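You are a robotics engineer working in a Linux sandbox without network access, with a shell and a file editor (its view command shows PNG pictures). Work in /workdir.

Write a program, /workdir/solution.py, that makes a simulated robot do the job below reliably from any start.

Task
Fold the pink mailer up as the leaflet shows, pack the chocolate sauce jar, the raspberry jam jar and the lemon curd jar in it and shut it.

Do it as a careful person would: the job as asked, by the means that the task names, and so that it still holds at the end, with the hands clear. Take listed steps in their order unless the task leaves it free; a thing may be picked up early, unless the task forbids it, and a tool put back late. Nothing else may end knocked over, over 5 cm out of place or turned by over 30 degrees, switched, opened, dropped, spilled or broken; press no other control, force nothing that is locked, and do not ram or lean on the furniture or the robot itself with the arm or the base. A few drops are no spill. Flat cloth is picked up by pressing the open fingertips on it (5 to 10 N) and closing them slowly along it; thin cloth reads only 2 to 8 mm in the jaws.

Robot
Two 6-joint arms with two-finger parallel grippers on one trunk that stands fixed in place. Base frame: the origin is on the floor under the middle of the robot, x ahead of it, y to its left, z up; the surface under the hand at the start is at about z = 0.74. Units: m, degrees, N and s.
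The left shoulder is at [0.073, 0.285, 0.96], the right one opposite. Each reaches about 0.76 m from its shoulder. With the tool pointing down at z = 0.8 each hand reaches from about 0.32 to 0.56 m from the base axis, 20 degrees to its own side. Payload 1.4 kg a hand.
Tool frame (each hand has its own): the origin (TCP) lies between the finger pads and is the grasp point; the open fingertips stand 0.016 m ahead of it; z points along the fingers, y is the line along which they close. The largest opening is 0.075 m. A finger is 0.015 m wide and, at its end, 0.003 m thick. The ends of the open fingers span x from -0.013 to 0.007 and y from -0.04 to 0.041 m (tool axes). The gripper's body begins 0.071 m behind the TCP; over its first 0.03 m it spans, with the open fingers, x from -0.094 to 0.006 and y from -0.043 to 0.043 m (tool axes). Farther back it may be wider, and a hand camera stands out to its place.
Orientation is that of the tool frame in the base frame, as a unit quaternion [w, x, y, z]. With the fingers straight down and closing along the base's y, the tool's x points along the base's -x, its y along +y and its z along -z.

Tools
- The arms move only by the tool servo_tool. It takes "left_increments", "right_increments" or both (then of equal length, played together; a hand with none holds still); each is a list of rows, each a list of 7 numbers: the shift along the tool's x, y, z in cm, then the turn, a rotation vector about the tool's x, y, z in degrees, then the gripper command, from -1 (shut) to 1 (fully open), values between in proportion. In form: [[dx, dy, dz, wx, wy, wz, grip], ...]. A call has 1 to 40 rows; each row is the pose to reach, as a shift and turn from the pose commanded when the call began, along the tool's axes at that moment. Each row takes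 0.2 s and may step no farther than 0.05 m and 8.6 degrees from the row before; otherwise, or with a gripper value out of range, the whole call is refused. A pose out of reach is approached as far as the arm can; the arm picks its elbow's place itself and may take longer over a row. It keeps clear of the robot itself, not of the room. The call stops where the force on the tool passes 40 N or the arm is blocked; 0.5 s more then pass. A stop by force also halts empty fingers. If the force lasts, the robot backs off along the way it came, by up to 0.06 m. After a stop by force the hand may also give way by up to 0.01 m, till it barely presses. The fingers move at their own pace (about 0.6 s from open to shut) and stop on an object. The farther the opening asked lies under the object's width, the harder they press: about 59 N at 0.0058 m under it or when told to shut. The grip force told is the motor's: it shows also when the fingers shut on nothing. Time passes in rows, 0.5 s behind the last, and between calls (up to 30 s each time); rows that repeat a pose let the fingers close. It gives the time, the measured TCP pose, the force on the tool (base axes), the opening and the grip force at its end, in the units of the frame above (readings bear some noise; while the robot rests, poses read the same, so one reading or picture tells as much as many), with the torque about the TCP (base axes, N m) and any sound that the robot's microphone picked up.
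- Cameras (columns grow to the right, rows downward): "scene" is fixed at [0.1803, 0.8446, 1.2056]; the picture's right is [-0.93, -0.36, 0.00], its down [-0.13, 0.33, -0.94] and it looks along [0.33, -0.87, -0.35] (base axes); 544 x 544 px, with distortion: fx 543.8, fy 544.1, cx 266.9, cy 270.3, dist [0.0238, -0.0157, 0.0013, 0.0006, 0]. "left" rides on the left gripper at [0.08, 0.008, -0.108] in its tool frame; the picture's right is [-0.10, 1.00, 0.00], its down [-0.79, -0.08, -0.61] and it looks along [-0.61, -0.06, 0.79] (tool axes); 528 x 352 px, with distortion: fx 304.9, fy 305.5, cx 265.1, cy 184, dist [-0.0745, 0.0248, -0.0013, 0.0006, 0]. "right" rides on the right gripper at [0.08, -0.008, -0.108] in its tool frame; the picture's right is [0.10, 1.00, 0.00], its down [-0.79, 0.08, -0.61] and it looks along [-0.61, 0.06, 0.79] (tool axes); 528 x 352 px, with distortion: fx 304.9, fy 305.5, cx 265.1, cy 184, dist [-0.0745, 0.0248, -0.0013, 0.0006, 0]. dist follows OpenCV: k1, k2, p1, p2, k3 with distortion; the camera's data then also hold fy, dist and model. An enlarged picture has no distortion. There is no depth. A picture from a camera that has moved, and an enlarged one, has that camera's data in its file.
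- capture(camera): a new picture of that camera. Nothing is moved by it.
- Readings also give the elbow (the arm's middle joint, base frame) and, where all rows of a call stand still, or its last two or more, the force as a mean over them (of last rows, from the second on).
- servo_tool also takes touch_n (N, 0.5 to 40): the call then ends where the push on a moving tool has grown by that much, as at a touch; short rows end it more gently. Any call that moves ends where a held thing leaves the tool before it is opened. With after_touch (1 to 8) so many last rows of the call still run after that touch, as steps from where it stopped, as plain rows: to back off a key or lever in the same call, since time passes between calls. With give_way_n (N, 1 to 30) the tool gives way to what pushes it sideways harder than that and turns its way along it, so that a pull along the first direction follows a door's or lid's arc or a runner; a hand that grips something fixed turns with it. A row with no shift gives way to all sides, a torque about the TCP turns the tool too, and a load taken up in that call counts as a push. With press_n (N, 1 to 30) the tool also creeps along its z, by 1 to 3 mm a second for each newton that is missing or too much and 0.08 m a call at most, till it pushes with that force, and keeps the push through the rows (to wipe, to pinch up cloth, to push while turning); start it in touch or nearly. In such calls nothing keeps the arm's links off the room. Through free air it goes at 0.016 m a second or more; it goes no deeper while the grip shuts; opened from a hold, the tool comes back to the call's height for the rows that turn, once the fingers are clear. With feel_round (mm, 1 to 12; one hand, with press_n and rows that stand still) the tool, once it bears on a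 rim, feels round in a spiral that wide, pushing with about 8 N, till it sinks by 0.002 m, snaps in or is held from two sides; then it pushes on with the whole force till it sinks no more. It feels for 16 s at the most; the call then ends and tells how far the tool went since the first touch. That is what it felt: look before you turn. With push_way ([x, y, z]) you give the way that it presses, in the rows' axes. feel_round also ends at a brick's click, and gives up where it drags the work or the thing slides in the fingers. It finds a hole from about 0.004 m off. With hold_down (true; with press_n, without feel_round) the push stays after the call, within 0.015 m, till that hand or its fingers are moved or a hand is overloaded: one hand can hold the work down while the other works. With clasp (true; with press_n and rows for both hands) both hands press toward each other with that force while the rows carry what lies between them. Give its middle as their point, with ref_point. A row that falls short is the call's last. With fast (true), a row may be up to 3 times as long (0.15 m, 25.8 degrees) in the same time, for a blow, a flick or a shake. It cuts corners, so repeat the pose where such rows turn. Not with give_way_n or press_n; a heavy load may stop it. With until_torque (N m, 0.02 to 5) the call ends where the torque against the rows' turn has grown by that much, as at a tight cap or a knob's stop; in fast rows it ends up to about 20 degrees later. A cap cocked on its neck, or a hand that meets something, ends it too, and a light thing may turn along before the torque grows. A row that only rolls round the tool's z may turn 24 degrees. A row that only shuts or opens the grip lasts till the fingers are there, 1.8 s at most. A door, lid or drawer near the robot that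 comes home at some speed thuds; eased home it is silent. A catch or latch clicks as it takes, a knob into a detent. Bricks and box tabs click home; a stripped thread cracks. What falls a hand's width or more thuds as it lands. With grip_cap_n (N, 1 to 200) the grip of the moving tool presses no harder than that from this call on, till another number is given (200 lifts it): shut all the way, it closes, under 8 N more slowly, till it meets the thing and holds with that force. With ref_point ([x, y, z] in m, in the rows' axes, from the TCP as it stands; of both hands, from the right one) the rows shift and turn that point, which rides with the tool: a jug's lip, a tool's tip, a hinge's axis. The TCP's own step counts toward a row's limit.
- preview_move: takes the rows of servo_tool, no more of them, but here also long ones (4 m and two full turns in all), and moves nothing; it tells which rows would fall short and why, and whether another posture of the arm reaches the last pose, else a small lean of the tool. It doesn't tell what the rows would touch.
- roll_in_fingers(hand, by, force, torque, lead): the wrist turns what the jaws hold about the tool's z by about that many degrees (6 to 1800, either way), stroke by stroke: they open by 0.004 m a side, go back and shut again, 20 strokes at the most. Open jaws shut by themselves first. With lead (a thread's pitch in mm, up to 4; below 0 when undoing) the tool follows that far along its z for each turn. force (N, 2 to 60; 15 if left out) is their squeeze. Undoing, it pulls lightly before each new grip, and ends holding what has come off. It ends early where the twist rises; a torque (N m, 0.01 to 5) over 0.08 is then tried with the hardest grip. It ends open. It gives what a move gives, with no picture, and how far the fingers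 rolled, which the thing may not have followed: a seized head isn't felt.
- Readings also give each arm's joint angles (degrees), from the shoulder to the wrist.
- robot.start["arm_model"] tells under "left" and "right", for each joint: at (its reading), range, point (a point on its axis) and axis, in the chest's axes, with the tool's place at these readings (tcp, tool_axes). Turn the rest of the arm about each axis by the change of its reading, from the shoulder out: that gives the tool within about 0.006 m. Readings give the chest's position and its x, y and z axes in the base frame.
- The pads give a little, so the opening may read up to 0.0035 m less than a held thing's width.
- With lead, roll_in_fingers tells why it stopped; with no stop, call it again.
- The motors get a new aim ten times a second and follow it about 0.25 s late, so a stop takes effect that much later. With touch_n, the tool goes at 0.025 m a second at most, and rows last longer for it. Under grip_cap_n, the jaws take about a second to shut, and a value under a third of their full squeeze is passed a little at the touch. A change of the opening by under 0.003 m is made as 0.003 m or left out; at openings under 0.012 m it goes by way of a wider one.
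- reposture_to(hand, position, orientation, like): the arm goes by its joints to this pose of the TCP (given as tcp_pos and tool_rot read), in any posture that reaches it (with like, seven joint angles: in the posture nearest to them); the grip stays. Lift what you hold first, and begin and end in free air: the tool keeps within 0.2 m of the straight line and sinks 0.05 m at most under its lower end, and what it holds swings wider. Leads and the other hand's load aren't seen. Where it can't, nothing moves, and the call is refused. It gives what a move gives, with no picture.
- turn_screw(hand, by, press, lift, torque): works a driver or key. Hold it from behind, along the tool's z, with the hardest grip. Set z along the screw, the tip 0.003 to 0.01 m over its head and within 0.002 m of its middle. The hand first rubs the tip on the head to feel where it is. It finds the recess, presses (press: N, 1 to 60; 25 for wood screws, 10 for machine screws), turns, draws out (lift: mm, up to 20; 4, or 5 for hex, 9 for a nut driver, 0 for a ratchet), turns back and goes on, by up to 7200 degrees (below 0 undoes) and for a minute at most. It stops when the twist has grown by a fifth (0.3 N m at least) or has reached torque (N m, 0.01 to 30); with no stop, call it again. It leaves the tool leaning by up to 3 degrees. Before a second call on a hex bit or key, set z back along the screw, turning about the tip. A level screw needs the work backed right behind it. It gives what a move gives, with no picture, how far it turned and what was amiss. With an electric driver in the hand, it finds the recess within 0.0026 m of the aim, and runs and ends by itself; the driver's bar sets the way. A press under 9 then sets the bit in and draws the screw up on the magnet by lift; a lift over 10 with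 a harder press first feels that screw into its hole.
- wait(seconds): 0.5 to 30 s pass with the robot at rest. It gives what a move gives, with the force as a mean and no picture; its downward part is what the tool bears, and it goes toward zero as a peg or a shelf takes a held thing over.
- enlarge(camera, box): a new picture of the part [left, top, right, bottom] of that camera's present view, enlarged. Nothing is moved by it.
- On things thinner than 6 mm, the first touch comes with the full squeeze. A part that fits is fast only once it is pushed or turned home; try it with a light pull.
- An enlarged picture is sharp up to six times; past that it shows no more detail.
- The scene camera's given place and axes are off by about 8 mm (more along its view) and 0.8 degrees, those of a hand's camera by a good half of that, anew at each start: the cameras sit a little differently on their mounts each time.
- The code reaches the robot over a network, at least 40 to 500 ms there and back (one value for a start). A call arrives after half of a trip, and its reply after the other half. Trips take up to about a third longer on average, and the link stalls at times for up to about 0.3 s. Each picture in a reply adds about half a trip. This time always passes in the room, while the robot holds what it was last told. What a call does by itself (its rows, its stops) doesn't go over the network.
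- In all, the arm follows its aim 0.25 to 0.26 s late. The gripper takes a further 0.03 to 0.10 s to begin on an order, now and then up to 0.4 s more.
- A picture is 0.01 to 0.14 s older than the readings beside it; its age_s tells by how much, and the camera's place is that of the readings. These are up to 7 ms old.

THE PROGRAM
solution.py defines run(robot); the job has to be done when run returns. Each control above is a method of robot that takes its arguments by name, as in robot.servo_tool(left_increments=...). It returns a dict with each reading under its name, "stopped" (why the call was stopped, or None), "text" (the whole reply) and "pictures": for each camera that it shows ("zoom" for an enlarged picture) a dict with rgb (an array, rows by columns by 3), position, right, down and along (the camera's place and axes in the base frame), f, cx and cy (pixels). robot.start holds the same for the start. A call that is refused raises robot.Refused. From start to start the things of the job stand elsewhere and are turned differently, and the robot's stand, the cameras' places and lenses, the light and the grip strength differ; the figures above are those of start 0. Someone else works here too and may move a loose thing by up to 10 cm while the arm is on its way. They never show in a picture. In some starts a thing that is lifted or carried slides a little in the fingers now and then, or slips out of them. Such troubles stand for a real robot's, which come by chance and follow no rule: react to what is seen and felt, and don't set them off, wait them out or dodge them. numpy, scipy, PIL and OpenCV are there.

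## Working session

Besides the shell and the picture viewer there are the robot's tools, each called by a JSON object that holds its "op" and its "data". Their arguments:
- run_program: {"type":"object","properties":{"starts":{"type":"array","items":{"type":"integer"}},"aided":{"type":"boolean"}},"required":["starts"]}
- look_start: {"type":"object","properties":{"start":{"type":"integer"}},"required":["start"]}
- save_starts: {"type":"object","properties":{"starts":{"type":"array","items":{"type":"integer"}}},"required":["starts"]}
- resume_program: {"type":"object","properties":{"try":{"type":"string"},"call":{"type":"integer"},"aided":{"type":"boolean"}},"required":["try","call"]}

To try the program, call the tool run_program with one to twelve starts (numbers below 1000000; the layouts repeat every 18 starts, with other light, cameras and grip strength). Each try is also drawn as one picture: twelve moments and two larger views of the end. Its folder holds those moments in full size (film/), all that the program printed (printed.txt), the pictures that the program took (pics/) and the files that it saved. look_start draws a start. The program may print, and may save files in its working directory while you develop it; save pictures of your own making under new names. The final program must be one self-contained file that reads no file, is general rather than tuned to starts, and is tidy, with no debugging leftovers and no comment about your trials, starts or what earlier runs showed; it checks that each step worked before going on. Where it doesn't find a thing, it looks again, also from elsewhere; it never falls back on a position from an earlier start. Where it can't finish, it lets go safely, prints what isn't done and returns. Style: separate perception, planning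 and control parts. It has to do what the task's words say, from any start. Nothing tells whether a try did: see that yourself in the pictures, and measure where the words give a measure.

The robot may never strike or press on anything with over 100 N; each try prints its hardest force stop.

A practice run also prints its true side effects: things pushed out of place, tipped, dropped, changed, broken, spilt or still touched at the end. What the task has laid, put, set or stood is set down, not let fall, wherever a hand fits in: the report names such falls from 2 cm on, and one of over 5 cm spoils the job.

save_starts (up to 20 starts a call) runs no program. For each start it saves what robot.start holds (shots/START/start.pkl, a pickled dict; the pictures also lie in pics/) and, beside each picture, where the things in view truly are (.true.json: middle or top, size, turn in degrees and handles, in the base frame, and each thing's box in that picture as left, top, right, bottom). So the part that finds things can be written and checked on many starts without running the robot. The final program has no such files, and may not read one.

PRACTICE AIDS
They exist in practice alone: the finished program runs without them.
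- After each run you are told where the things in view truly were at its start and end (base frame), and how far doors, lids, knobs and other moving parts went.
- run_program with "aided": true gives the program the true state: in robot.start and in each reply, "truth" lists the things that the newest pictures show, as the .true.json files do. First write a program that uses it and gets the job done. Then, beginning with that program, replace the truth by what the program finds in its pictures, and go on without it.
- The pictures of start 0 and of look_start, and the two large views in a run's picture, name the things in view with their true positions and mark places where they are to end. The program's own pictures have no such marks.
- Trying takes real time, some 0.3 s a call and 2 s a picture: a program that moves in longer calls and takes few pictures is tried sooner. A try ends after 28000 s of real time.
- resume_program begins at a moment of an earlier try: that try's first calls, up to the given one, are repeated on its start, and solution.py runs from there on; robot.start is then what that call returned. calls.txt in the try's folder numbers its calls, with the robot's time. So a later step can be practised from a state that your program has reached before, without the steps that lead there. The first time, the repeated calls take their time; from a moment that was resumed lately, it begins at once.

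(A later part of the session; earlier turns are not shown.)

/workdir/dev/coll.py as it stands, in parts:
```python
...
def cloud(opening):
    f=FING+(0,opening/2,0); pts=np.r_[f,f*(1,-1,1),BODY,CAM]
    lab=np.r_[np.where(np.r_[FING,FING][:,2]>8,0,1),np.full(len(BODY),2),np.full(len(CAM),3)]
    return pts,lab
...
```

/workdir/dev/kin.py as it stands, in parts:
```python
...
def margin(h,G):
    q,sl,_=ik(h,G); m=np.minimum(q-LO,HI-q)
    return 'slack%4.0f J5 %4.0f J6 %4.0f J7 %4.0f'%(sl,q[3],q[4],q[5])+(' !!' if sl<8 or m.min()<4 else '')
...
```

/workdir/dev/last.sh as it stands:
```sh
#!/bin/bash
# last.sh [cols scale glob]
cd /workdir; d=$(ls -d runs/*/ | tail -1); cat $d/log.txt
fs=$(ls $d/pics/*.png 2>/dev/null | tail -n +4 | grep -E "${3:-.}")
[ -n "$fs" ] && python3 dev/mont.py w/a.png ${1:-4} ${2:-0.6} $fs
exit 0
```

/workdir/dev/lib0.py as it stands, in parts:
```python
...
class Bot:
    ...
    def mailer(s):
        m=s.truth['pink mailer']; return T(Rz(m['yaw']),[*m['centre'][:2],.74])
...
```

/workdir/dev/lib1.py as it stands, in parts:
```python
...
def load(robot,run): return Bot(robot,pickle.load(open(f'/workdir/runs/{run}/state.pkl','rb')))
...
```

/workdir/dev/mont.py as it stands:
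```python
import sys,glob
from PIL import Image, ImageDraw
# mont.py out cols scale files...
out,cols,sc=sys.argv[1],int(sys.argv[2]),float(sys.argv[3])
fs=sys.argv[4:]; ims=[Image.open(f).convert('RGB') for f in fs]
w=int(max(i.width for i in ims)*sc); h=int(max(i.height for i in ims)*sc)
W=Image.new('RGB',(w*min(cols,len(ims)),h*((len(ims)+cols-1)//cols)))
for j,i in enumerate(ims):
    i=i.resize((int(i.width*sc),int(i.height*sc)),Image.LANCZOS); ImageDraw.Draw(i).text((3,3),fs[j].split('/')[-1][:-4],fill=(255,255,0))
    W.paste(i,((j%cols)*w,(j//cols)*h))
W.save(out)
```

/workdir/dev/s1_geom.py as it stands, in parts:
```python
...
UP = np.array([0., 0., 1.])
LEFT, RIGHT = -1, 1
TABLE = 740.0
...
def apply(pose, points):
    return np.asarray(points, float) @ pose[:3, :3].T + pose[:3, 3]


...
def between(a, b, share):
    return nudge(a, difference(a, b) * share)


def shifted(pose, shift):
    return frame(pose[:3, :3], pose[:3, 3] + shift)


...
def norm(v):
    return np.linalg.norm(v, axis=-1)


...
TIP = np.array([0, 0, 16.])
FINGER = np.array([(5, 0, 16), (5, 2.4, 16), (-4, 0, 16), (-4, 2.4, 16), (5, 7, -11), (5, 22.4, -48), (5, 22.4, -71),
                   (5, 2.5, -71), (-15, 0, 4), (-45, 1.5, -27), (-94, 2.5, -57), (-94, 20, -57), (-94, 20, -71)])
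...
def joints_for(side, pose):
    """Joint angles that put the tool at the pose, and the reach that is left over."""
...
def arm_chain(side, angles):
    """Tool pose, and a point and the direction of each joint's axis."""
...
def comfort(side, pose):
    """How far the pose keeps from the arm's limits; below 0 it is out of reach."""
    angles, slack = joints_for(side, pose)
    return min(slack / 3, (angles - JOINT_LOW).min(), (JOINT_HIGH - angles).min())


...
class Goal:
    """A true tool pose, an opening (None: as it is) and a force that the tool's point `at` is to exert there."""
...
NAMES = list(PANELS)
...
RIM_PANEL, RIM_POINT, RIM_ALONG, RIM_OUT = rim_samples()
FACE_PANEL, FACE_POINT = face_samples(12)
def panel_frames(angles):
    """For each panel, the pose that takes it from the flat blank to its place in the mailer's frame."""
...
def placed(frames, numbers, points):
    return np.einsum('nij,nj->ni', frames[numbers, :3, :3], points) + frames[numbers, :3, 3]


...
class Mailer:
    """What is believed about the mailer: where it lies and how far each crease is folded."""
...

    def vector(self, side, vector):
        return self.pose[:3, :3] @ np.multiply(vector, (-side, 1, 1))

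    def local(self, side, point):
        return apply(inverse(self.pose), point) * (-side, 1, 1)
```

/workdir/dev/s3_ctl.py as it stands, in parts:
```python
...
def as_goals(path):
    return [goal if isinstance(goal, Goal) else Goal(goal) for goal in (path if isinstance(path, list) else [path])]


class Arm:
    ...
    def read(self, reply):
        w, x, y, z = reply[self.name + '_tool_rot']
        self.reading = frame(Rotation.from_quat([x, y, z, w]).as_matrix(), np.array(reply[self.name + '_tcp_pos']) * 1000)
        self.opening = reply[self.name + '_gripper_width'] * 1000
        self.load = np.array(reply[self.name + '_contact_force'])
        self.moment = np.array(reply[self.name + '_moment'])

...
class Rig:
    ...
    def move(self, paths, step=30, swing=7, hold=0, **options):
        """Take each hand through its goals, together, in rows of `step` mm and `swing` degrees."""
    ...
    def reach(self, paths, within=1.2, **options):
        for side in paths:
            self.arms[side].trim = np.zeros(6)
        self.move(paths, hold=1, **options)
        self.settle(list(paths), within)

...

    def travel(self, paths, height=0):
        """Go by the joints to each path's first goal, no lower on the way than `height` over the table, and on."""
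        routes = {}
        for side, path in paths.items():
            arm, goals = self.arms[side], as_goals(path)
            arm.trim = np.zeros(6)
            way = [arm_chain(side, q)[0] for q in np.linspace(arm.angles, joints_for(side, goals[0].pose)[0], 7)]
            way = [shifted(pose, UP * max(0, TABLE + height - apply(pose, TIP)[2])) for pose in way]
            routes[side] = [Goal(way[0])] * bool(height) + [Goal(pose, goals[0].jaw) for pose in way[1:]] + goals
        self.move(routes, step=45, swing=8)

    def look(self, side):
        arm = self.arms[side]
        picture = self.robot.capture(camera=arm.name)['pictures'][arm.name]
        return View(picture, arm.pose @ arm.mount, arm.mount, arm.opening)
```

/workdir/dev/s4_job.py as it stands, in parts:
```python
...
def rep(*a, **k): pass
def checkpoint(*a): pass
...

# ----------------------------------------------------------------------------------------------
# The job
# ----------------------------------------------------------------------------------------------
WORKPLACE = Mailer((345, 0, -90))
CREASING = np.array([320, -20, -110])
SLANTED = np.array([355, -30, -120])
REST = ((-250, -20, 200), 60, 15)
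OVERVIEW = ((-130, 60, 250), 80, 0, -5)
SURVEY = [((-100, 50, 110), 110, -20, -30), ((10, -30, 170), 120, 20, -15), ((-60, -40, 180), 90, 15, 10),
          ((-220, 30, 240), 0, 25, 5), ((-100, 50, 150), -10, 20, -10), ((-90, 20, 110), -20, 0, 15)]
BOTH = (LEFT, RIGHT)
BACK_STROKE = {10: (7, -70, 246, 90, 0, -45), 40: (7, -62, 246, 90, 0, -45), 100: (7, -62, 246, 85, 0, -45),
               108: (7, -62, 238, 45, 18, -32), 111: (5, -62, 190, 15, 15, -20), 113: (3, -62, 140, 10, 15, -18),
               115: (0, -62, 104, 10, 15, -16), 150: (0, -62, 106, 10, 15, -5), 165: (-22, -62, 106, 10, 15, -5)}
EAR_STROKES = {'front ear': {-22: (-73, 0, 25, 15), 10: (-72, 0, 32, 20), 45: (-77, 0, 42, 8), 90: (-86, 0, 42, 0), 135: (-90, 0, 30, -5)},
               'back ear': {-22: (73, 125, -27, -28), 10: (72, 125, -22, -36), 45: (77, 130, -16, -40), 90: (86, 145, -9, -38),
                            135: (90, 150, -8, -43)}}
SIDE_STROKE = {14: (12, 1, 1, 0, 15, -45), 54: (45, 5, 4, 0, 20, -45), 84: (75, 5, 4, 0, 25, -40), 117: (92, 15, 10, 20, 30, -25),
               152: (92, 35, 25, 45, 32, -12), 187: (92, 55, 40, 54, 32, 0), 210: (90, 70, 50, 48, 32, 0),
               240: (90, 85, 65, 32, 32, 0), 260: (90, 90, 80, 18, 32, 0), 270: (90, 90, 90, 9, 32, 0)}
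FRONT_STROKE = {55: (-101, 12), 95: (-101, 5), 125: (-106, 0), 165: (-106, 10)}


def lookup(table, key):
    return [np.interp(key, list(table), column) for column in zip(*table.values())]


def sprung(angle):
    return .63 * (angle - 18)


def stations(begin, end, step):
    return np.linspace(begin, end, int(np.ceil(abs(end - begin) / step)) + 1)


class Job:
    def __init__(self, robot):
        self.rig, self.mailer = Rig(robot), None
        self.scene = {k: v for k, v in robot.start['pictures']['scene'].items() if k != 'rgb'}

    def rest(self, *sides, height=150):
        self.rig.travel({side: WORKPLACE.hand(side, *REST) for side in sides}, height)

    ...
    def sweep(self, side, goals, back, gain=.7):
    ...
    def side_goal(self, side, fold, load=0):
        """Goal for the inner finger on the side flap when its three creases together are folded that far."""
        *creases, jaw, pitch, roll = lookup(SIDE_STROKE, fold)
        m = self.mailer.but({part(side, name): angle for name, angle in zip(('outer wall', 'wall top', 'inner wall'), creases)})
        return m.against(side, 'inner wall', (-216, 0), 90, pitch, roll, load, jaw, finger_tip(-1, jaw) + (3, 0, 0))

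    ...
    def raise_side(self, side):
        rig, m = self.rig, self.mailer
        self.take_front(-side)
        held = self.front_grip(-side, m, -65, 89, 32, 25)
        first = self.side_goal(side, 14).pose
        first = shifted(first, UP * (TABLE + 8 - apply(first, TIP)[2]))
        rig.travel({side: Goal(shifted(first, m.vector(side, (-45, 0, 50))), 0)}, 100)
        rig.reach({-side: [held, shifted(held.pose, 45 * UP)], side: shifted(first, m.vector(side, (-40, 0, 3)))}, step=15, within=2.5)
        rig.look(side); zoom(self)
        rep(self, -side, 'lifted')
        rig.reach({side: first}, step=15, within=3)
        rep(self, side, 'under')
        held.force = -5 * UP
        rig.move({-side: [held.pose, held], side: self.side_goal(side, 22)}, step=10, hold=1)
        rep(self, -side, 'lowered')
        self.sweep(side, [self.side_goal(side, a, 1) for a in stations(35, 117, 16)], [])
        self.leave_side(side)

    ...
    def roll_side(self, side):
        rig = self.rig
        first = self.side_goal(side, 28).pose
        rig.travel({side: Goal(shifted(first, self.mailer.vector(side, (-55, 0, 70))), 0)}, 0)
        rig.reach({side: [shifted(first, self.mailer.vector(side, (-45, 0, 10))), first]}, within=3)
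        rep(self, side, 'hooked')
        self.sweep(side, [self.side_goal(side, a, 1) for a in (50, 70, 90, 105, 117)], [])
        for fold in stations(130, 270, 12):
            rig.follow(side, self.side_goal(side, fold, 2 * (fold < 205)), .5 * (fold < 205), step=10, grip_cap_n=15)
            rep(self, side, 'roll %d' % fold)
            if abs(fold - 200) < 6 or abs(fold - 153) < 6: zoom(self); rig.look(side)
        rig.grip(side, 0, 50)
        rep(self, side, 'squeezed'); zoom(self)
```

View /workdir/w/a.png

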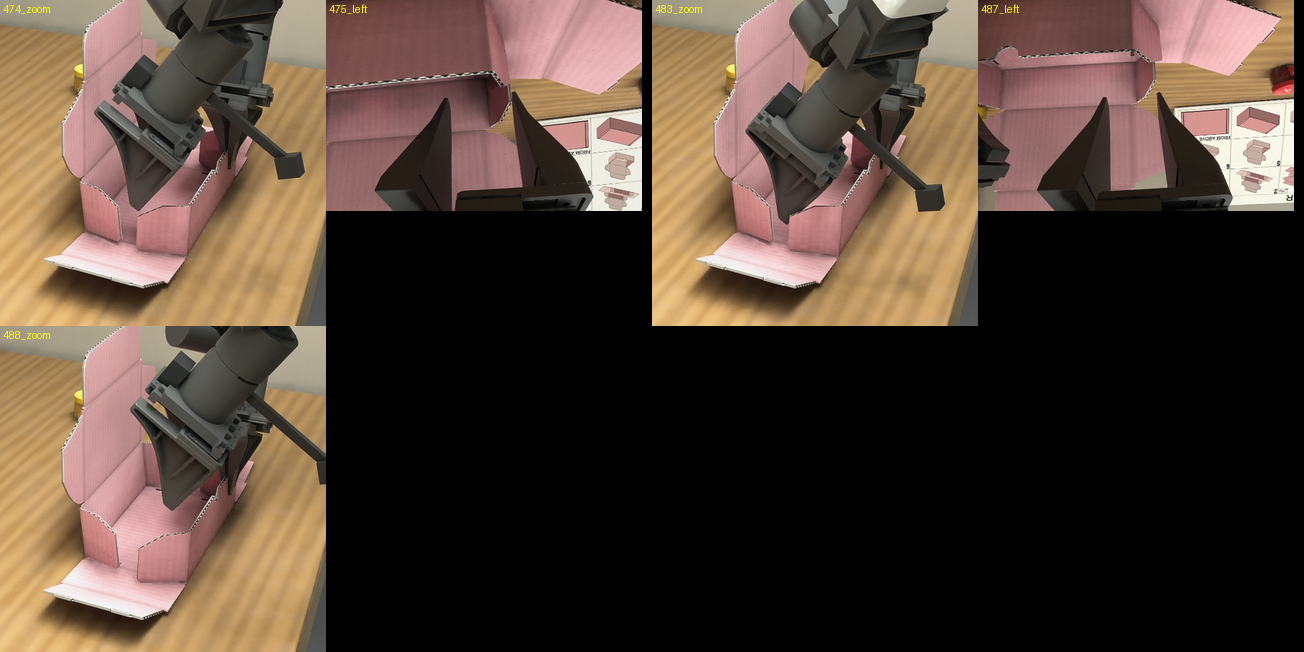

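```bash
cd /workdir; python3 - <<'E'
s=open('dev/s1_geom.py').read()
s+='''

# ----------------------------------------------------------------------------------------------
# Planning of transfers
# ----------------------------------------------------------------------------------------------
JAR_RADIUS, JAR_HEIGHT = 22., 39.


def block(xs, ys, zs):
    return [(x, y, z) for x in xs for y in ys for z in zs]


def filled(corners):
    """Points all through a convex solid."""
    corners = np.array(corners, float)
    return np.concatenate([np.linspace(a, b, int(norm(b - a) / 18) + 2) for k, a in enumerate(corners) for b in corners[:k]])


FINGER_SOLID = filled(FINGER)
HAND_SOLID = np.r_[filled(block((-94, 6), (-43, 43), (-71, -101))), filled(block((-72, -16), (-28, 28), (-101, -200))),
                   filled(block((72, 102), (-22, 22), (-100, -135)))]


def hand_points(opening):
    finger = FINGER_SOLID + (0, opening / 2, 0)
    return np.r_[finger, finger * (1, -1, 1), HAND_SOLID]


class Skyline:
    """Height map of what stands on the table, grown by a margin."""
    CELL, ORIGIN, SHAPE, MARGIN = 5., np.array([0, -700]), (180, 280), 20

    def __init__(self, points=np.zeros((0, 3)), floor=0):
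        heights = np.full(self.SHAPE, TABLE + floor, np.float32)
        np.maximum.at(heights, self.cells(points), points[:, 2] + self.MARGIN)
        self.heights = cv2.dilate(heights, cv2.getStructuringElement(cv2.MORPH_ELLIPSE, (9, 9)))

    def cells(self, points):
        return tuple(np.clip(np.round((points[:, :2] - self.ORIGIN) / self.CELL).astype(int), 0, np.array(self.SHAPE) - 1).T)

    def lack(self, pose, opening):
        """How far the hand has to rise from the pose to be above everything."""
        points = apply(pose, hand_points(opening))
        return (self.heights[self.cells(points)] - points[:, 2]).max()

    def route(self, side, angles, pose, opening):
        """Poses from the joint angles to above the pose, in one arc over what lies between."""
        way = [arm_chain(side, q)[0] for q in np.linspace(angles, joints_for(side, pose)[0], 9)]
        heights = np.array([p[2, 3] for p in way])
        needed = np.pad(heights + [self.lack(p, opening) for p in way], 1, 'edge')
        needed = np.maximum(heights, np.max([needed[:-2], needed[1:-1], needed[2:]], axis=0))
        arc = np.minimum(np.maximum.accumulate(needed), np.maximum.accumulate(needed[::-1])[::-1])
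        return [shifted(p, UP * rise) for p, rise in zip(way, arc - heights)]
'''
s=s.replace('''    def vector(self, side, vector):''','''    def cloud(self):
        frames = panel_frames(self.angles)
        return apply(self.pose, np.r_[placed(frames, FACE_PANEL, FACE_POINT), placed(frames, RIM_PANEL, RIM_POINT)])

    def vector(self, side, vector):''')
open('dev/s1_geom.py','w').write(s)

s=open('dev/s3_ctl.py').read()
a=s.index("    def travel(self"); b=s.index("    def look(self")
s=s[:a]+'''    def travel(self, paths, skyline):
        """Go over the skyline to each path's first goal, and on."""
        routes = {}
        for side, path in paths.items():
            arm, goals = self.arms[side], as_goals(path)
            arm.trim = np.zeros(6)
            way = skyline.route(side, arm.angles, goals[0].pose, max(arm.jaw, goals[0].jaw or 0))
            routes[side] = [Goal(way[0])] + [Goal(pose, goals[0].jaw) for pose in way[1:]] + goals
        self.move(routes, step=45, swing=8)

'''+s[b:]
open('dev/s3_ctl.py','w').write(s)

import re
s=open('dev/s4_job.py').read()
s=s.replace("self.rig.travel(","self.travel(").replace("rig.travel(","self.travel(")
s=s.replace('''    def rest(self, *sides, height=150):''','''    def travel(self, paths, floor=0):
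        things = [self.mailer.cloud()] if self.mailer else []
        things += [np.array(block((x - JAR_RADIUS, x + JAR_RADIUS), (y - JAR_RADIUS, y + JAR_RADIUS), [TABLE + JAR_HEIGHT])) for x, y in getattr(self, 'jars', {}).values()]
        self.rig.travel(paths, Skyline(np.concatenate([np.zeros((0, 3)), *things]), floor))

    def rest(self, *sides, height=150):''')
open('dev/s4_job.py','w').write(s)
E
grep -n "travel(" dev/s4_job.py | cut -c1-150 | head -30
python3 - <<'E'
import sys; sys.path.insert(0,'/workdir/dev')
from harness import *
import pickle,time
job,truth,ang=pickle.load(open('/workdir/runs/041_start9/ck_392.pkl','rb'))
job.mailer=Mailer((357,-8,-91),{k:v for k,v in ang.items() if k in NAMES})
m=job.mailer
first=job.side_goal(LEFT,28).pose
t=time.time()
sk=Skyline(m.cloud())
for p in sk.route(LEFT,job.rig.arms[LEFT].angles,shifted(first,m.vector(LEFT,(-55,0,70))),0): print(m.local(LEFT,apply(p,TIP)),round(comfort(LEFT,p)))
print(time.time()-t, m.local(LEFT,apply(first,TIP)), len(hand_points(0)))
E
```

```text
51:    def travel(self, paths, floor=0):
54:        self.rig.travel(paths, Skyline(np.concatenate([np.zeros((0, 3)), *things]), floor))
57:        self.travel({side: WORKPLACE.hand(side, *REST) for side in sides}, height)
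61:        self.travel({side: Goal(WORKPLACE.hand(side, *OVERVIEW), OPENING) for side in BOTH}, 200)
71:                self.travel({side: Goal(stand.hand(side, *spot), OPENING)}, 90)
104:        self.travel({side: Goal(shifted(pose, 50 * UP), 0) for side, pose in hands(self.mailer).items()}, 80)
120:        self.travel({side: self.mailer.hand(side, *spot)}, 0)
138:        self.travel({side: Goal(shifted(pose, 60 * UP), OPENING)}, 90)
161:        self.travel({side: stance(-2.5, wide, wide, rise=90)}, 0)
251:        self.travel({side: Goal(shifted(pose, 90 * UP), jaw)}, 100)
276:        self.travel({side: Goal(shifted(first, m.vector(side, (-50, 20, 60))), 0)}, 0)
294:        self.travel({side: Goal(shifted(first, 60 * UP), 0)}, 120)
309:        self.travel({side: Goal(nudge(first, (0, 0, -70, 0, 0, 0)), 0)}, 0)
326:        self.travel({side: Goal(nudge(around.pose, (0, 0, -70, 0, 0, 0)), 30)}, 100)
337:        self.travel({side: Goal(shifted(first, m.vector(side, (-45, 0, 50))), 0)}, 100)
358:        self.travel({side: Goal(shifted(first, self.mailer.vector(side, (-55, 0, 70))), 0)}, 0)
[-129.9  180.4  131.6] 0
[-154.8  181.3  135.4] 2
[-179.3  174.7  137.5] 6
[-202.4  160.8  137.7] 13
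[-223.1  140.   136.1] 21
[-240.6  113.   132.4] 32
[-254.    80.6  126.6] 42
[-262.9   43.5  118.8] 41
[-266.7    2.9  109. ] 41
0.014282464981079102 [-211.7    2.9   39. ] 1336
```

{"op": "resume_program", "data": {"try": "041_start9", "call": 392, "aided": true}}

```text
start 9: the program ran to its end; ended at 697 s after 35 calls; force stops 0; side effects: mailer front is still touched; picture: runs/043_start9/film.png
truly, at the start (base frame, m): pink mailer middle [0.32, 0.003, 0.741], turned -96.0 degrees; chocolate sauce jar middle [0.465, -0.246, 0.759], turned 82.0 degrees; pink mailer inside top [0.324, 0.003, 0.743], turned -96.0 degrees; raspberry jam jar middle [0.472, 0.331, 0.759], turned -133.0 degrees; lemon curd jar middle [0.571, -0.195, 0.759], turned -107.0 degrees; pink mailer left outer wall middle [0.333, 0.137, 0.741], turned to -0.0 degrees (shut 90.0, open 0.0); pink mailer left wall top middle [0.337, 0.172, 0.741], turned to 0.0 degrees (shut 90.0, open 0.0); pink mailer left front ear middle [0.246, 0.136, 0.741], turned to -0.0 degrees (shut 90.0, open 0.0); pink mailer left inner wall middle [0.341, 0.206, 0.741], turned to 0.0 degrees (shut 90.0, open 0.0); pink mailer left back ear middle [0.419, 0.119, 0.741], turned to 0.0 degrees (shut 90.0, open 0.0); pink mailer front wall middle [0.232, 0.012, 0.741], turned to 0.0 degrees (shut 90.0, open 0.0); pink mailer back wall middle [0.407, -0.006, 0.741], turned to -0.0 degrees (shut 90.0, open 0.0); pink mailer left lid wing middle [0.505, 0.1, 0.741], turned to 0.0 degrees (shut 90.0, open 0.0); pink mailer right inner wall middle [0.299, -0.2, 0.741], turned to 0.0 degrees (shut 90.0, open 0.0); pink mailer lid middle [0.493, -0.015, 0.741], turned to -0.0 degrees (shut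 90.0, open 0.0); pink mailer right wall top middle [0.302, -0.166, 0.741], turned to 0.0 degrees (shut 90.0, open 0.0)
truly, at the end (base frame, m): pink mailer middle [0.357, -0.015, 0.741], turned -93.0 degrees; pink mailer inside top [0.361, -0.015, 0.743], turned -93.0 degrees; raspberry jam jar middle [0.472, 0.331, 0.759], turned -133.0 degrees; lemon curd jar middle [0.555, -0.311, 0.759], turned -107.0 degrees; pink mailer right front ear middle [0.319, -0.122, 0.771], turned to 68.5 degrees (shut 90.0, open 0.0); pink mailer front wall middle [0.301, -0.012, 0.773], turned to 90.4 degrees (shut 90.0, open 0.0); pink mailer left front ear middle [0.327, 0.1, 0.771], turned to 57.1 degrees (shut 90.0, open 0.0); pink mailer right outer wall middle [0.351, -0.15, 0.742], turned to 0.5 degrees (shut 90.0, open 0.0); pink mailer right back ear middle [0.39, -0.124, 0.775], turned to 72.7 degrees (shut 90.0, open 0.0); pink mailer left back ear middle [0.401, 0.093, 0.775], turned to 65.7 degrees (shut 90.0, open 0.0); pink mailer left lid wing middle [0.431, 0.097, 0.859], turned to -0.0 degrees (shut 90.0, open 0.0); pink mailer left outer wall middle [0.363, 0.12, 0.744], turned to 4.1 degrees (shut 90.0, open 0.0); pink mailer right wall top middle [0.349, -0.185, 0.742], turned to -0.4 degrees (shut 90.0, open 0.0); pink mailer left wall top middle [0.365, 0.154, 0.748], turned to 21.0 degrees (shut 90.0, open 0.0); pink mailer back wall middle [0.418, -0.018, 0.773], turned to 81.2 degrees (shut 90.0, open 0.0); pink mailer left inner wall middle [0.366, 0.185, 0.762], turned to -0.9 degrees (shut 90.0, open 0.0)
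truly, parts that move: pink mailer left outer wall turns from 90 (shut) to 0 (open) degrees: -0 at the start, -0.1 to 9.6 on the way, 4.1 at the end; pink mailer left wall top turns from 90 (shut) to 0 (open) degrees: 0 at the start, 0 to 29.9 on the way, 21 at the end; pink mailer left front ear turns from 90 (shut) to 0 (open) degrees: -0 at the start, -0 to 72 on the way, 57.1 at the end; pink mailer left inner wall turns from 90 (shut) to 0 (open) degrees: 0 at the start, -1.1 to 7.5 on the way, -0.9 at the end; pink mailer left back ear turns from 90 (shut) to 0 (open) degrees: 0 at the start, 0 to 68.3 on the way, 65.7 at the end; pink mailer front wall turns from 90 (shut) to 0 (open) degrees: 0 at the start, 0 to 90.6 on the way, 90.4 at the end; pink mailer back wall turns from 90 (shut) to 0 (open) degrees: -0 at the start, -0 to 81.9 on the way, 81.2 at the end; pink mailer left lid wing turns from 90 (shut) to 0 (open) degrees: 0 at the start, 0 to 0 on the way, -0 at the end
```

```bash
cd /workdir; dev/last.sh 4 0.6
```

```text
#397 hooked l [-217   12   40] miss [ 6 -9 -1] w0/43 F [-10   0   7] (357 -15 -93) lwt:30 lfe:72 liw:8 lbe:68 front:90 back:81 lid:6 rbe:73 rfe:69
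#398 sweep l [-168  -28   73] miss [-20  31   5] w0/43 F [ 0  2 -1] (357 -15 -93) low:7 lwt:21 lfe:72 lbe:68 front:91 back:81 lid:6 rbe:73 rfe:69
#400 sweep l [-119    0  112] miss [-4  2  1] w4/0 F [0 1 0] (357 -15 -93) low:7 lwt:21 lfe:72 lbe:68 front:90 back:81 lid:6 rbe:73 rfe:69
#402 sweep l [-93   4 111] miss [ 0 -1 -3] w20/0 F [-1  0  0] (357 -15 -93) low:7 lwt:21 lfe:72 lbe:68 front:90 back:81 lid:6 rbe:73 rfe:69
#403 sweep l [-93   2 108] miss [0 0 0] w20/0 F [-1  0  0] (357 -15 -93) low:7 lwt:21 lfe:72 lbe:68 front:90 back:81 lid:6 rbe:73 rfe:69
#404 roll 130 l [-85  -1 101] miss [-3  4  1] w29/0 F [ 0 -1  0] (357 -15 -93) low:7 lwt:21 lfe:72 lbe:68 front:90 back:81 lid:6 rbe:73 rfe:69
#405 roll 141 l [-85   0  94] miss [1 3 1] w38/0 F [1 0 0] (357 -15 -93) low:7 lwt:21 lfe:72 lbe:68 front:90 back:81 lid:6 rbe:73 rfe:69
#406 roll 153 l [-84  -1  86] miss [2 3 3] w45/0 F [-2 -1 -1] (357 -15 -93) low:7 lwt:21 lfe:72 lbe:68 front:90 back:81 lid:6 rbe:73 rfe:69
#409 roll 165 l [-84  -1  79] miss [4 3 3] w48/0 F [ 0 -1  0] (357 -15 -93) low:7 lwt:21 lfe:72 lbe:68 front:90 back:81 lid:6 rbe:73 rfe:69
#410 roll 176 l [-82   1  72] miss [4 2 2] w51/0 F [-1 -2 -1] (357 -15 -93) low:7 lwt:21 lfe:72 lbe:68 front:90 back:81 lid:6 rbe:73 rfe:69
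#411 roll 188 l [-84   1  63] miss [4 2 3] w54/0 F [-1 -1  1] (357 -15 -93) low:7 lwt:21 lfe:72 lbe:68 front:90 back:81 lid:6 rbe:73 rfe:69
#412 roll 200 l [-84   3  55] miss [3 0 1] w51/0 F [1 0 1] (357 -15 -93) low:7 lwt:21 lfe:72 lbe:68 front:90 back:81 lid:6 rbe:73 rfe:69
#415 roll 211 l [-75  12  54] miss [ -7 -10  -7] w48/0 F [0 0 1] (357 -15 -93) low:7 lwt:21 lfe:72 lbe:68 front:90 back:81 lid:6 rbe:73 rfe:69
#416 roll 223 l [-77  10  47] miss [-7 -8 -7] w42/0 F [0 0 0] (357 -15 -93) low:7 lwt:21 lfe:72 lbe:68 front:90 back:81 lid:6 rbe:73 rfe:69
#417 roll 235 l [-80  11  40] miss [-8 -9 -7] w36/0 F [0 0 1] (357 -15 -93) low:7 lwt:21 lfe:72 lbe:68 front:90 back:81 lid:6 rbe:73 rfe:69
#418 roll 246 l [-83  11  35] miss [-9 -8 -7] w27/0 F [-1  0  0] (357 -15 -93) low:7 lwt:21 lfe:72 lbe:68 front:90 back:81 lid:6 rbe:73 rfe:69
#419 roll 258 l [-86  13  32] miss [-10 -11  -8] w18/0 F [ 0 -1 -1] (357 -15 -93) low:7 lwt:21 lfe:72 lbe:68 front:90 back:81 lid:6 rbe:73 rfe:69
#420 roll 270 l [-91  13  29] miss [ -9 -11  -6] w8/0 F [0 1 1] (357 -15 -93) low:7 lwt:21 lfe:71 lbe:68 front:90 back:81 lid:6 rbe:73 rfe:69
#421 squeezed l [-92  11  28] miss [-7 -9 -5] w1/0 F [-1 -1  1] (357 -15 -93) low:7 lwt:21 lfe:71 lbe:68 front:90 back:81 lid:6 rbe:73 rfe:69
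== CK 422 side rolled t=691.6 (357 -15 -93) low:7 lwt:21 lfe:71 lbe:68 front:90 back:81 lid:6 rbe:73 rfe:69
   believed [357.5  -7.6 -91. ] front:90 back:82 lid:6 lfe:72 lbe:68 low:39 lwt:18 rfe:69 rbe:73
#423 open l [-91  14  30] miss [ -9 -11  -7] w40/0 F [-1  1  0] (357 -15 -93) low:4 lwt:21 lfe:57 lbe:66 front:90 back:81 lid:6 rbe:73 rfe:69
== CK 427 left side t=695.9 (357 -15 -93) low:4 lwt:21 lfe:57 lbe:66 front:90 back:81 lid:6 rbe:73 rfe:68
   believed [357.5  -7.6 -91. ] front:90 back:82 lid:6 lfe:72 lbe:68 low:39 lwt:18 rfe:69 rbe:73
```

```bash
cd /workdir; python3 - <<'E'
s=open('dev/s4_job.py').read()
s=s.replace("""        first = self.side_goal(side, 28).pose
        self.travel({side: Goal(shifted(first, self.mailer.vector(side, (-55, 0, 70))), 0)}, 0)
        rig.reach({side: [shifted(first, self.mailer.vector(side, (-45, 0, 10))), first]}, within=3)
        rep(self, side, 'hooked')
        self.sweep(side, [self.side_goal(side, a, 1) for a in (50, 70, 90, 105, 117)], [])
""","""        first = self.side_goal(side, 14).pose
        first = shifted(first, UP * (TABLE + 10 - apply(first, TIP)[2]))
        self.travel({side: Goal(shifted(first, self.mailer.vector(side, (-50, 0, 60))), 0)}, 0)
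        rig.reach({side: [shifted(first, self.mailer.vector(side, (-45, 0, 5))), first]}, within=3)
        rep(self, side, 'hooked')
        self.sweep(side, [self.side_goal(side, a, 1) for a in stations(35, 117, 16)], [])
        checkpoint(self, 'raised')
""")
open('dev/s4_job.py','w').write(s)
E
```

```text
(no output)
```

{"op": "resume_program", "data": {"try": "041_start9", "call": 392, "aided": true}}

```text
start 9: the program ran to its end; ended at 695 s after 34 calls; force stops 0; side effects: mailer front is still touched; picture: runs/044_start9/film.png
truly, at the start (base frame, m): pink mailer middle [0.32, 0.003, 0.741], turned -96.0 degrees; chocolate sauce jar middle [0.465, -0.246, 0.759], turned 82.0 degrees; pink mailer inside top [0.324, 0.003, 0.743], turned -96.0 degrees; raspberry jam jar middle [0.472, 0.331, 0.759], turned -133.0 degrees; lemon curd jar middle [0.571, -0.195, 0.759], turned -107.0 degrees; pink mailer left outer wall middle [0.333, 0.137, 0.741], turned to -0.0 degrees (shut 90.0, open 0.0); pink mailer left wall top middle [0.337, 0.172, 0.741], turned to 0.0 degrees (shut 90.0, open 0.0); pink mailer left front ear middle [0.246, 0.136, 0.741], turned to -0.0 degrees (shut 90.0, open 0.0); pink mailer left inner wall middle [0.341, 0.206, 0.741], turned to 0.0 degrees (shut 90.0, open 0.0); pink mailer left back ear middle [0.419, 0.119, 0.741], turned to 0.0 degrees (shut 90.0, open 0.0); pink mailer front wall middle [0.232, 0.012, 0.741], turned to 0.0 degrees (shut 90.0, open 0.0); pink mailer back wall middle [0.407, -0.006, 0.741], turned to -0.0 degrees (shut 90.0, open 0.0); pink mailer left lid wing middle [0.505, 0.1, 0.741], turned to 0.0 degrees (shut 90.0, open 0.0); pink mailer right inner wall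 middle [0.299, -0.2, 0.741], turned to 0.0 degrees (shut 90.0, open 0.0); pink mailer lid middle [0.493, -0.015, 0.741], turned to -0.0 degrees (shut 90.0, open 0.0); pink mailer right wall top middle [0.302, -0.166, 0.741], turned to 0.0 degrees (shut 90.0, open 0.0)
truly, at the end (base frame, m): pink mailer middle [0.359, -0.009, 0.741], turned -91.0 degrees; chocolate sauce jar middle [0.485, -0.338, 0.759], turned 82.0 degrees; pink mailer inside top [0.363, -0.009, 0.743], turned -91.0 degrees; raspberry jam jar middle [0.472, 0.331, 0.759], turned -133.0 degrees; lemon curd jar middle [0.555, -0.311, 0.759], turned -107.0 degrees; pink mailer right front ear middle [0.323, -0.118, 0.772], turned to 68.5 degrees (shut 90.0, open 0.0); pink mailer front wall middle [0.302, -0.008, 0.773], turned to 89.0 degrees (shut 90.0, open 0.0); pink mailer left front ear middle [0.327, 0.101, 0.772], turned to 66.0 degrees (shut 90.0, open 0.0); pink mailer right outer wall middle [0.356, -0.144, 0.742], turned to 0.5 degrees (shut 90.0, open 0.0); pink mailer right back ear middle [0.394, -0.118, 0.775], turned to 72.7 degrees (shut 90.0, open 0.0); pink mailer left back ear middle [0.4, 0.099, 0.775], turned to 68.3 degrees (shut 90.0, open 0.0); pink mailer left lid wing middle [0.431, 0.104, 0.859], turned to -0.0 degrees (shut 90.0, open 0.0); pink mailer left outer wall middle [0.362, 0.125, 0.746], turned to 9.0 degrees (shut 90.0, open 0.0); pink mailer right wall top middle [0.355, -0.179, 0.742], turned to -0.4 degrees (shut 90.0, open 0.0); pink mailer left wall top middle [0.363, 0.159, 0.753], turned to 21.0 degrees (shut 90.0, open 0.0); pink mailer back wall middle [0.421, -0.011, 0.773], turned to 80.8 degrees (shut 90.0, open 0.0)
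truly, parts that move: pink mailer left outer wall turns from 90 (shut) to 0 (open) degrees: -0 at the start, -0 to 16.5 on the way, 9 at the end; pink mailer left wall top turns from 90 (shut) to 0 (open) degrees: 0 at the start, 0 to 41.8 on the way, 21 at the end; pink mailer left front ear turns from 90 (shut) to 0 (open) degrees: -0 at the start, -0 to 75 on the way, 66 at the end; pink mailer left inner wall turns from 90 (shut) to 0 (open) degrees: 0 at the start, -0.8 to 10.7 on the way, -0.7 at the end; pink mailer left back ear turns from 90 (shut) to 0 (open) degrees: 0 at the start, 0 to 68.3 on the way, 68.3 at the end; pink mailer front wall turns from 90 (shut) to 0 (open) degrees: 0 at the start, 0 to 89.9 on the way, 89 at the end; pink mailer back wall turns from 90 (shut) to 0 (open) degrees: -0 at the start, -0 to 81.9 on the way, 80.8 at the end; pink mailer left lid wing turns from 90 (shut) to 0 (open) degrees: 0 at the start, 0 to 0 on the way, -0 at the end
```

```bash
cd /workdir; dev/last.sh 4 0.6
```

```text
#394 hooked l [-219    5   12] miss [ 1 -2 -2] w0/43 F [-1  0  1] (354 -8 -91) low:10 lwt:18 lfe:72 lbe:68 front:90 back:82 lid:6 rbe:73 rfe:69
#395 sweep l [-206    3   52] miss [0 0 0] w0/43 F [-1  2 -2] (355 -8 -91) low:12 lwt:30 lfe:73 liw:6 lbe:68 front:89 back:81 lid:6 rbe:73 rfe:69
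#397 sweep l [-165    1   97] miss [-3  2 -3] w0/43 F [0 0 0] (359 -9 -91) low:16 lwt:21 lfe:74 lbe:68 front:88 back:81 lid:6 rbe:73 rfe:69
#399 sweep l [-124    1  113] miss [0 2 0] w4/0 F [ 0 -1  0] (359 -9 -91) low:15 lwt:21 lfe:74 lbe:68 front:89 back:81 lid:6 rbe:73 rfe:69
#401 sweep l [-94   2 108] miss [2 0 0] w20/0 F [-1 -2 -1] (359 -9 -91) low:15 lwt:21 lfe:74 lbe:68 front:89 back:81 lid:6 rbe:73 rfe:69
#402 sweep l [-93   3 108] miss [ 0 -1  0] w20/0 F [-1  0  0] (359 -9 -91) low:15 lwt:21 lfe:74 lbe:68 front:89 back:81 lid:6 rbe:73 rfe:69
== CK 402 raised t=672.5 (359 -9 -91) low:15 lwt:21 lfe:74 lbe:68 front:89 back:81 lid:6 rbe:73 rfe:69
   believed [357.5  -7.6 -91. ] front:90 back:82 lid:6 lfe:72 lbe:68 low:39 lwt:18 rfe:69 rbe:73
#403 roll 130 l [-85  -1 101] miss [-2  3  1] w29/0 F [0 1 1] (359 -9 -91) low:15 lwt:21 lfe:74 lbe:68 front:89 back:81 lid:6 rbe:73 rfe:69
#404 roll 141 l [-85  -1  93] miss [0 4 2] w38/0 F [-1 -1  1] (359 -9 -91) low:15 lwt:21 lfe:74 lbe:68 front:89 back:81 lid:6 rbe:73 rfe:69
#405 roll 153 l [-84  -1  86] miss [2 4 3] w45/0 F [-1 -1  0] (359 -9 -91) low:15 lwt:21 lfe:75 lbe:68 front:89 back:81 lid:6 rbe:73 rfe:69
#408 roll 165 l [-83   1  79] miss [4 2 3] w48/0 F [0 0 1] (359 -9 -91) low:15 lwt:21 lfe:75 lbe:68 front:89 back:81 lid:6 rbe:73 rfe:69
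#409 roll 176 l [-84   0  72] miss [5 3 1] w51/0 F [-2 -2  0] (359 -9 -91) low:15 lwt:21 lfe:75 lbe:68 front:89 back:81 lid:6 rbe:73 rfe:69
#410 roll 188 l [-84   1  64] miss [4 1 2] w54/0 F [-1 -1  0] (359 -9 -91) low:15 lwt:21 lfe:75 lbe:68 front:89 back:81 lid:6 rbe:73 rfe:69
#411 roll 200 l [-84   1  55] miss [4 1 1] w51/0 F [ 0 -1  0] (359 -9 -91) low:15 lwt:21 lfe:75 lbe:68 front:89 back:81 lid:6 rbe:73 rfe:69
#414 roll 211 l [-75  11  53] miss [-8 -9 -6] w48/0 F [0 1 1] (359 -9 -91) low:15 lwt:21 lfe:75 lbe:68 front:89 back:81 lid:6 rbe:73 rfe:69
#415 roll 223 l [-76  13  47] miss [ -9 -10  -7] w42/0 F [ 0 -1  0] (359 -9 -91) low:15 lwt:21 lfe:75 lbe:68 front:89 back:81 lid:6 rbe:73 rfe:69
#416 roll 235 l [-80  11  40] miss [-8 -8 -7] w36/0 F [ 1 -1  0] (359 -9 -91) low:15 lwt:21 lfe:75 lbe:68 front:89 back:81 lid:6 rbe:73 rfe:69
#417 roll 246 l [-83  12  34] miss [ -9 -10  -7] w27/0 F [ 0 -1  0] (359 -9 -91) low:15 lwt:21 lfe:75 lbe:68 front:89 back:81 lid:6 rbe:73 rfe:69
#418 roll 258 l [-86  11  31] miss [-10  -8  -6] w18/0 F [1 1 0] (359 -9 -91) low:15 lwt:21 lfe:75 lbe:68 front:89 back:81 lid:6 rbe:73 rfe:69
#419 roll 270 l [-90  12  28] miss [-9 -9 -5] w9/0 F [0 0 1] (359 -9 -91) low:15 lwt:21 lfe:75 lbe:68 front:89 back:81 lid:6 rbe:73 rfe:69
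#420 squeezed l [-92  11  28] miss [-7 -9 -5] w0/44 F [-1  0  0] (359 -9 -91) low:15 lwt:21 lfe:75 lbe:68 front:89 back:81 lid:6 rbe:73 rfe:69
== CK 421 side rolled t=690.4 (359 -9 -91) low:15 lwt:21 lfe:75 lbe:68 front:89 back:81 lid:6 rbe:73 rfe:69
   believed [357.5  -7.6 -91. ] front:90 back:82 lid:6 lfe:72 lbe:68 low:39 lwt:18 rfe:69 rbe:73
#422 open l [-87  15  30] miss [-12 -12  -7] w40/0 F [0 1 1] (359 -9 -91) low:9 lwt:21 lfe:66 lbe:68 front:89 back:81 lid:6 rbe:73 rfe:69
== CK 426 left side t=694.7 (359 -9 -91) low:9 lwt:21 lfe:66 lbe:68 front:89 back:81 lid:6 rbe:73 rfe:68
   believed [357.5  -7.6 -91. ] front:90 back:82 lid:6 lfe:72 lbe:68 low:39 lwt:18 rfe:69 rbe:73
```

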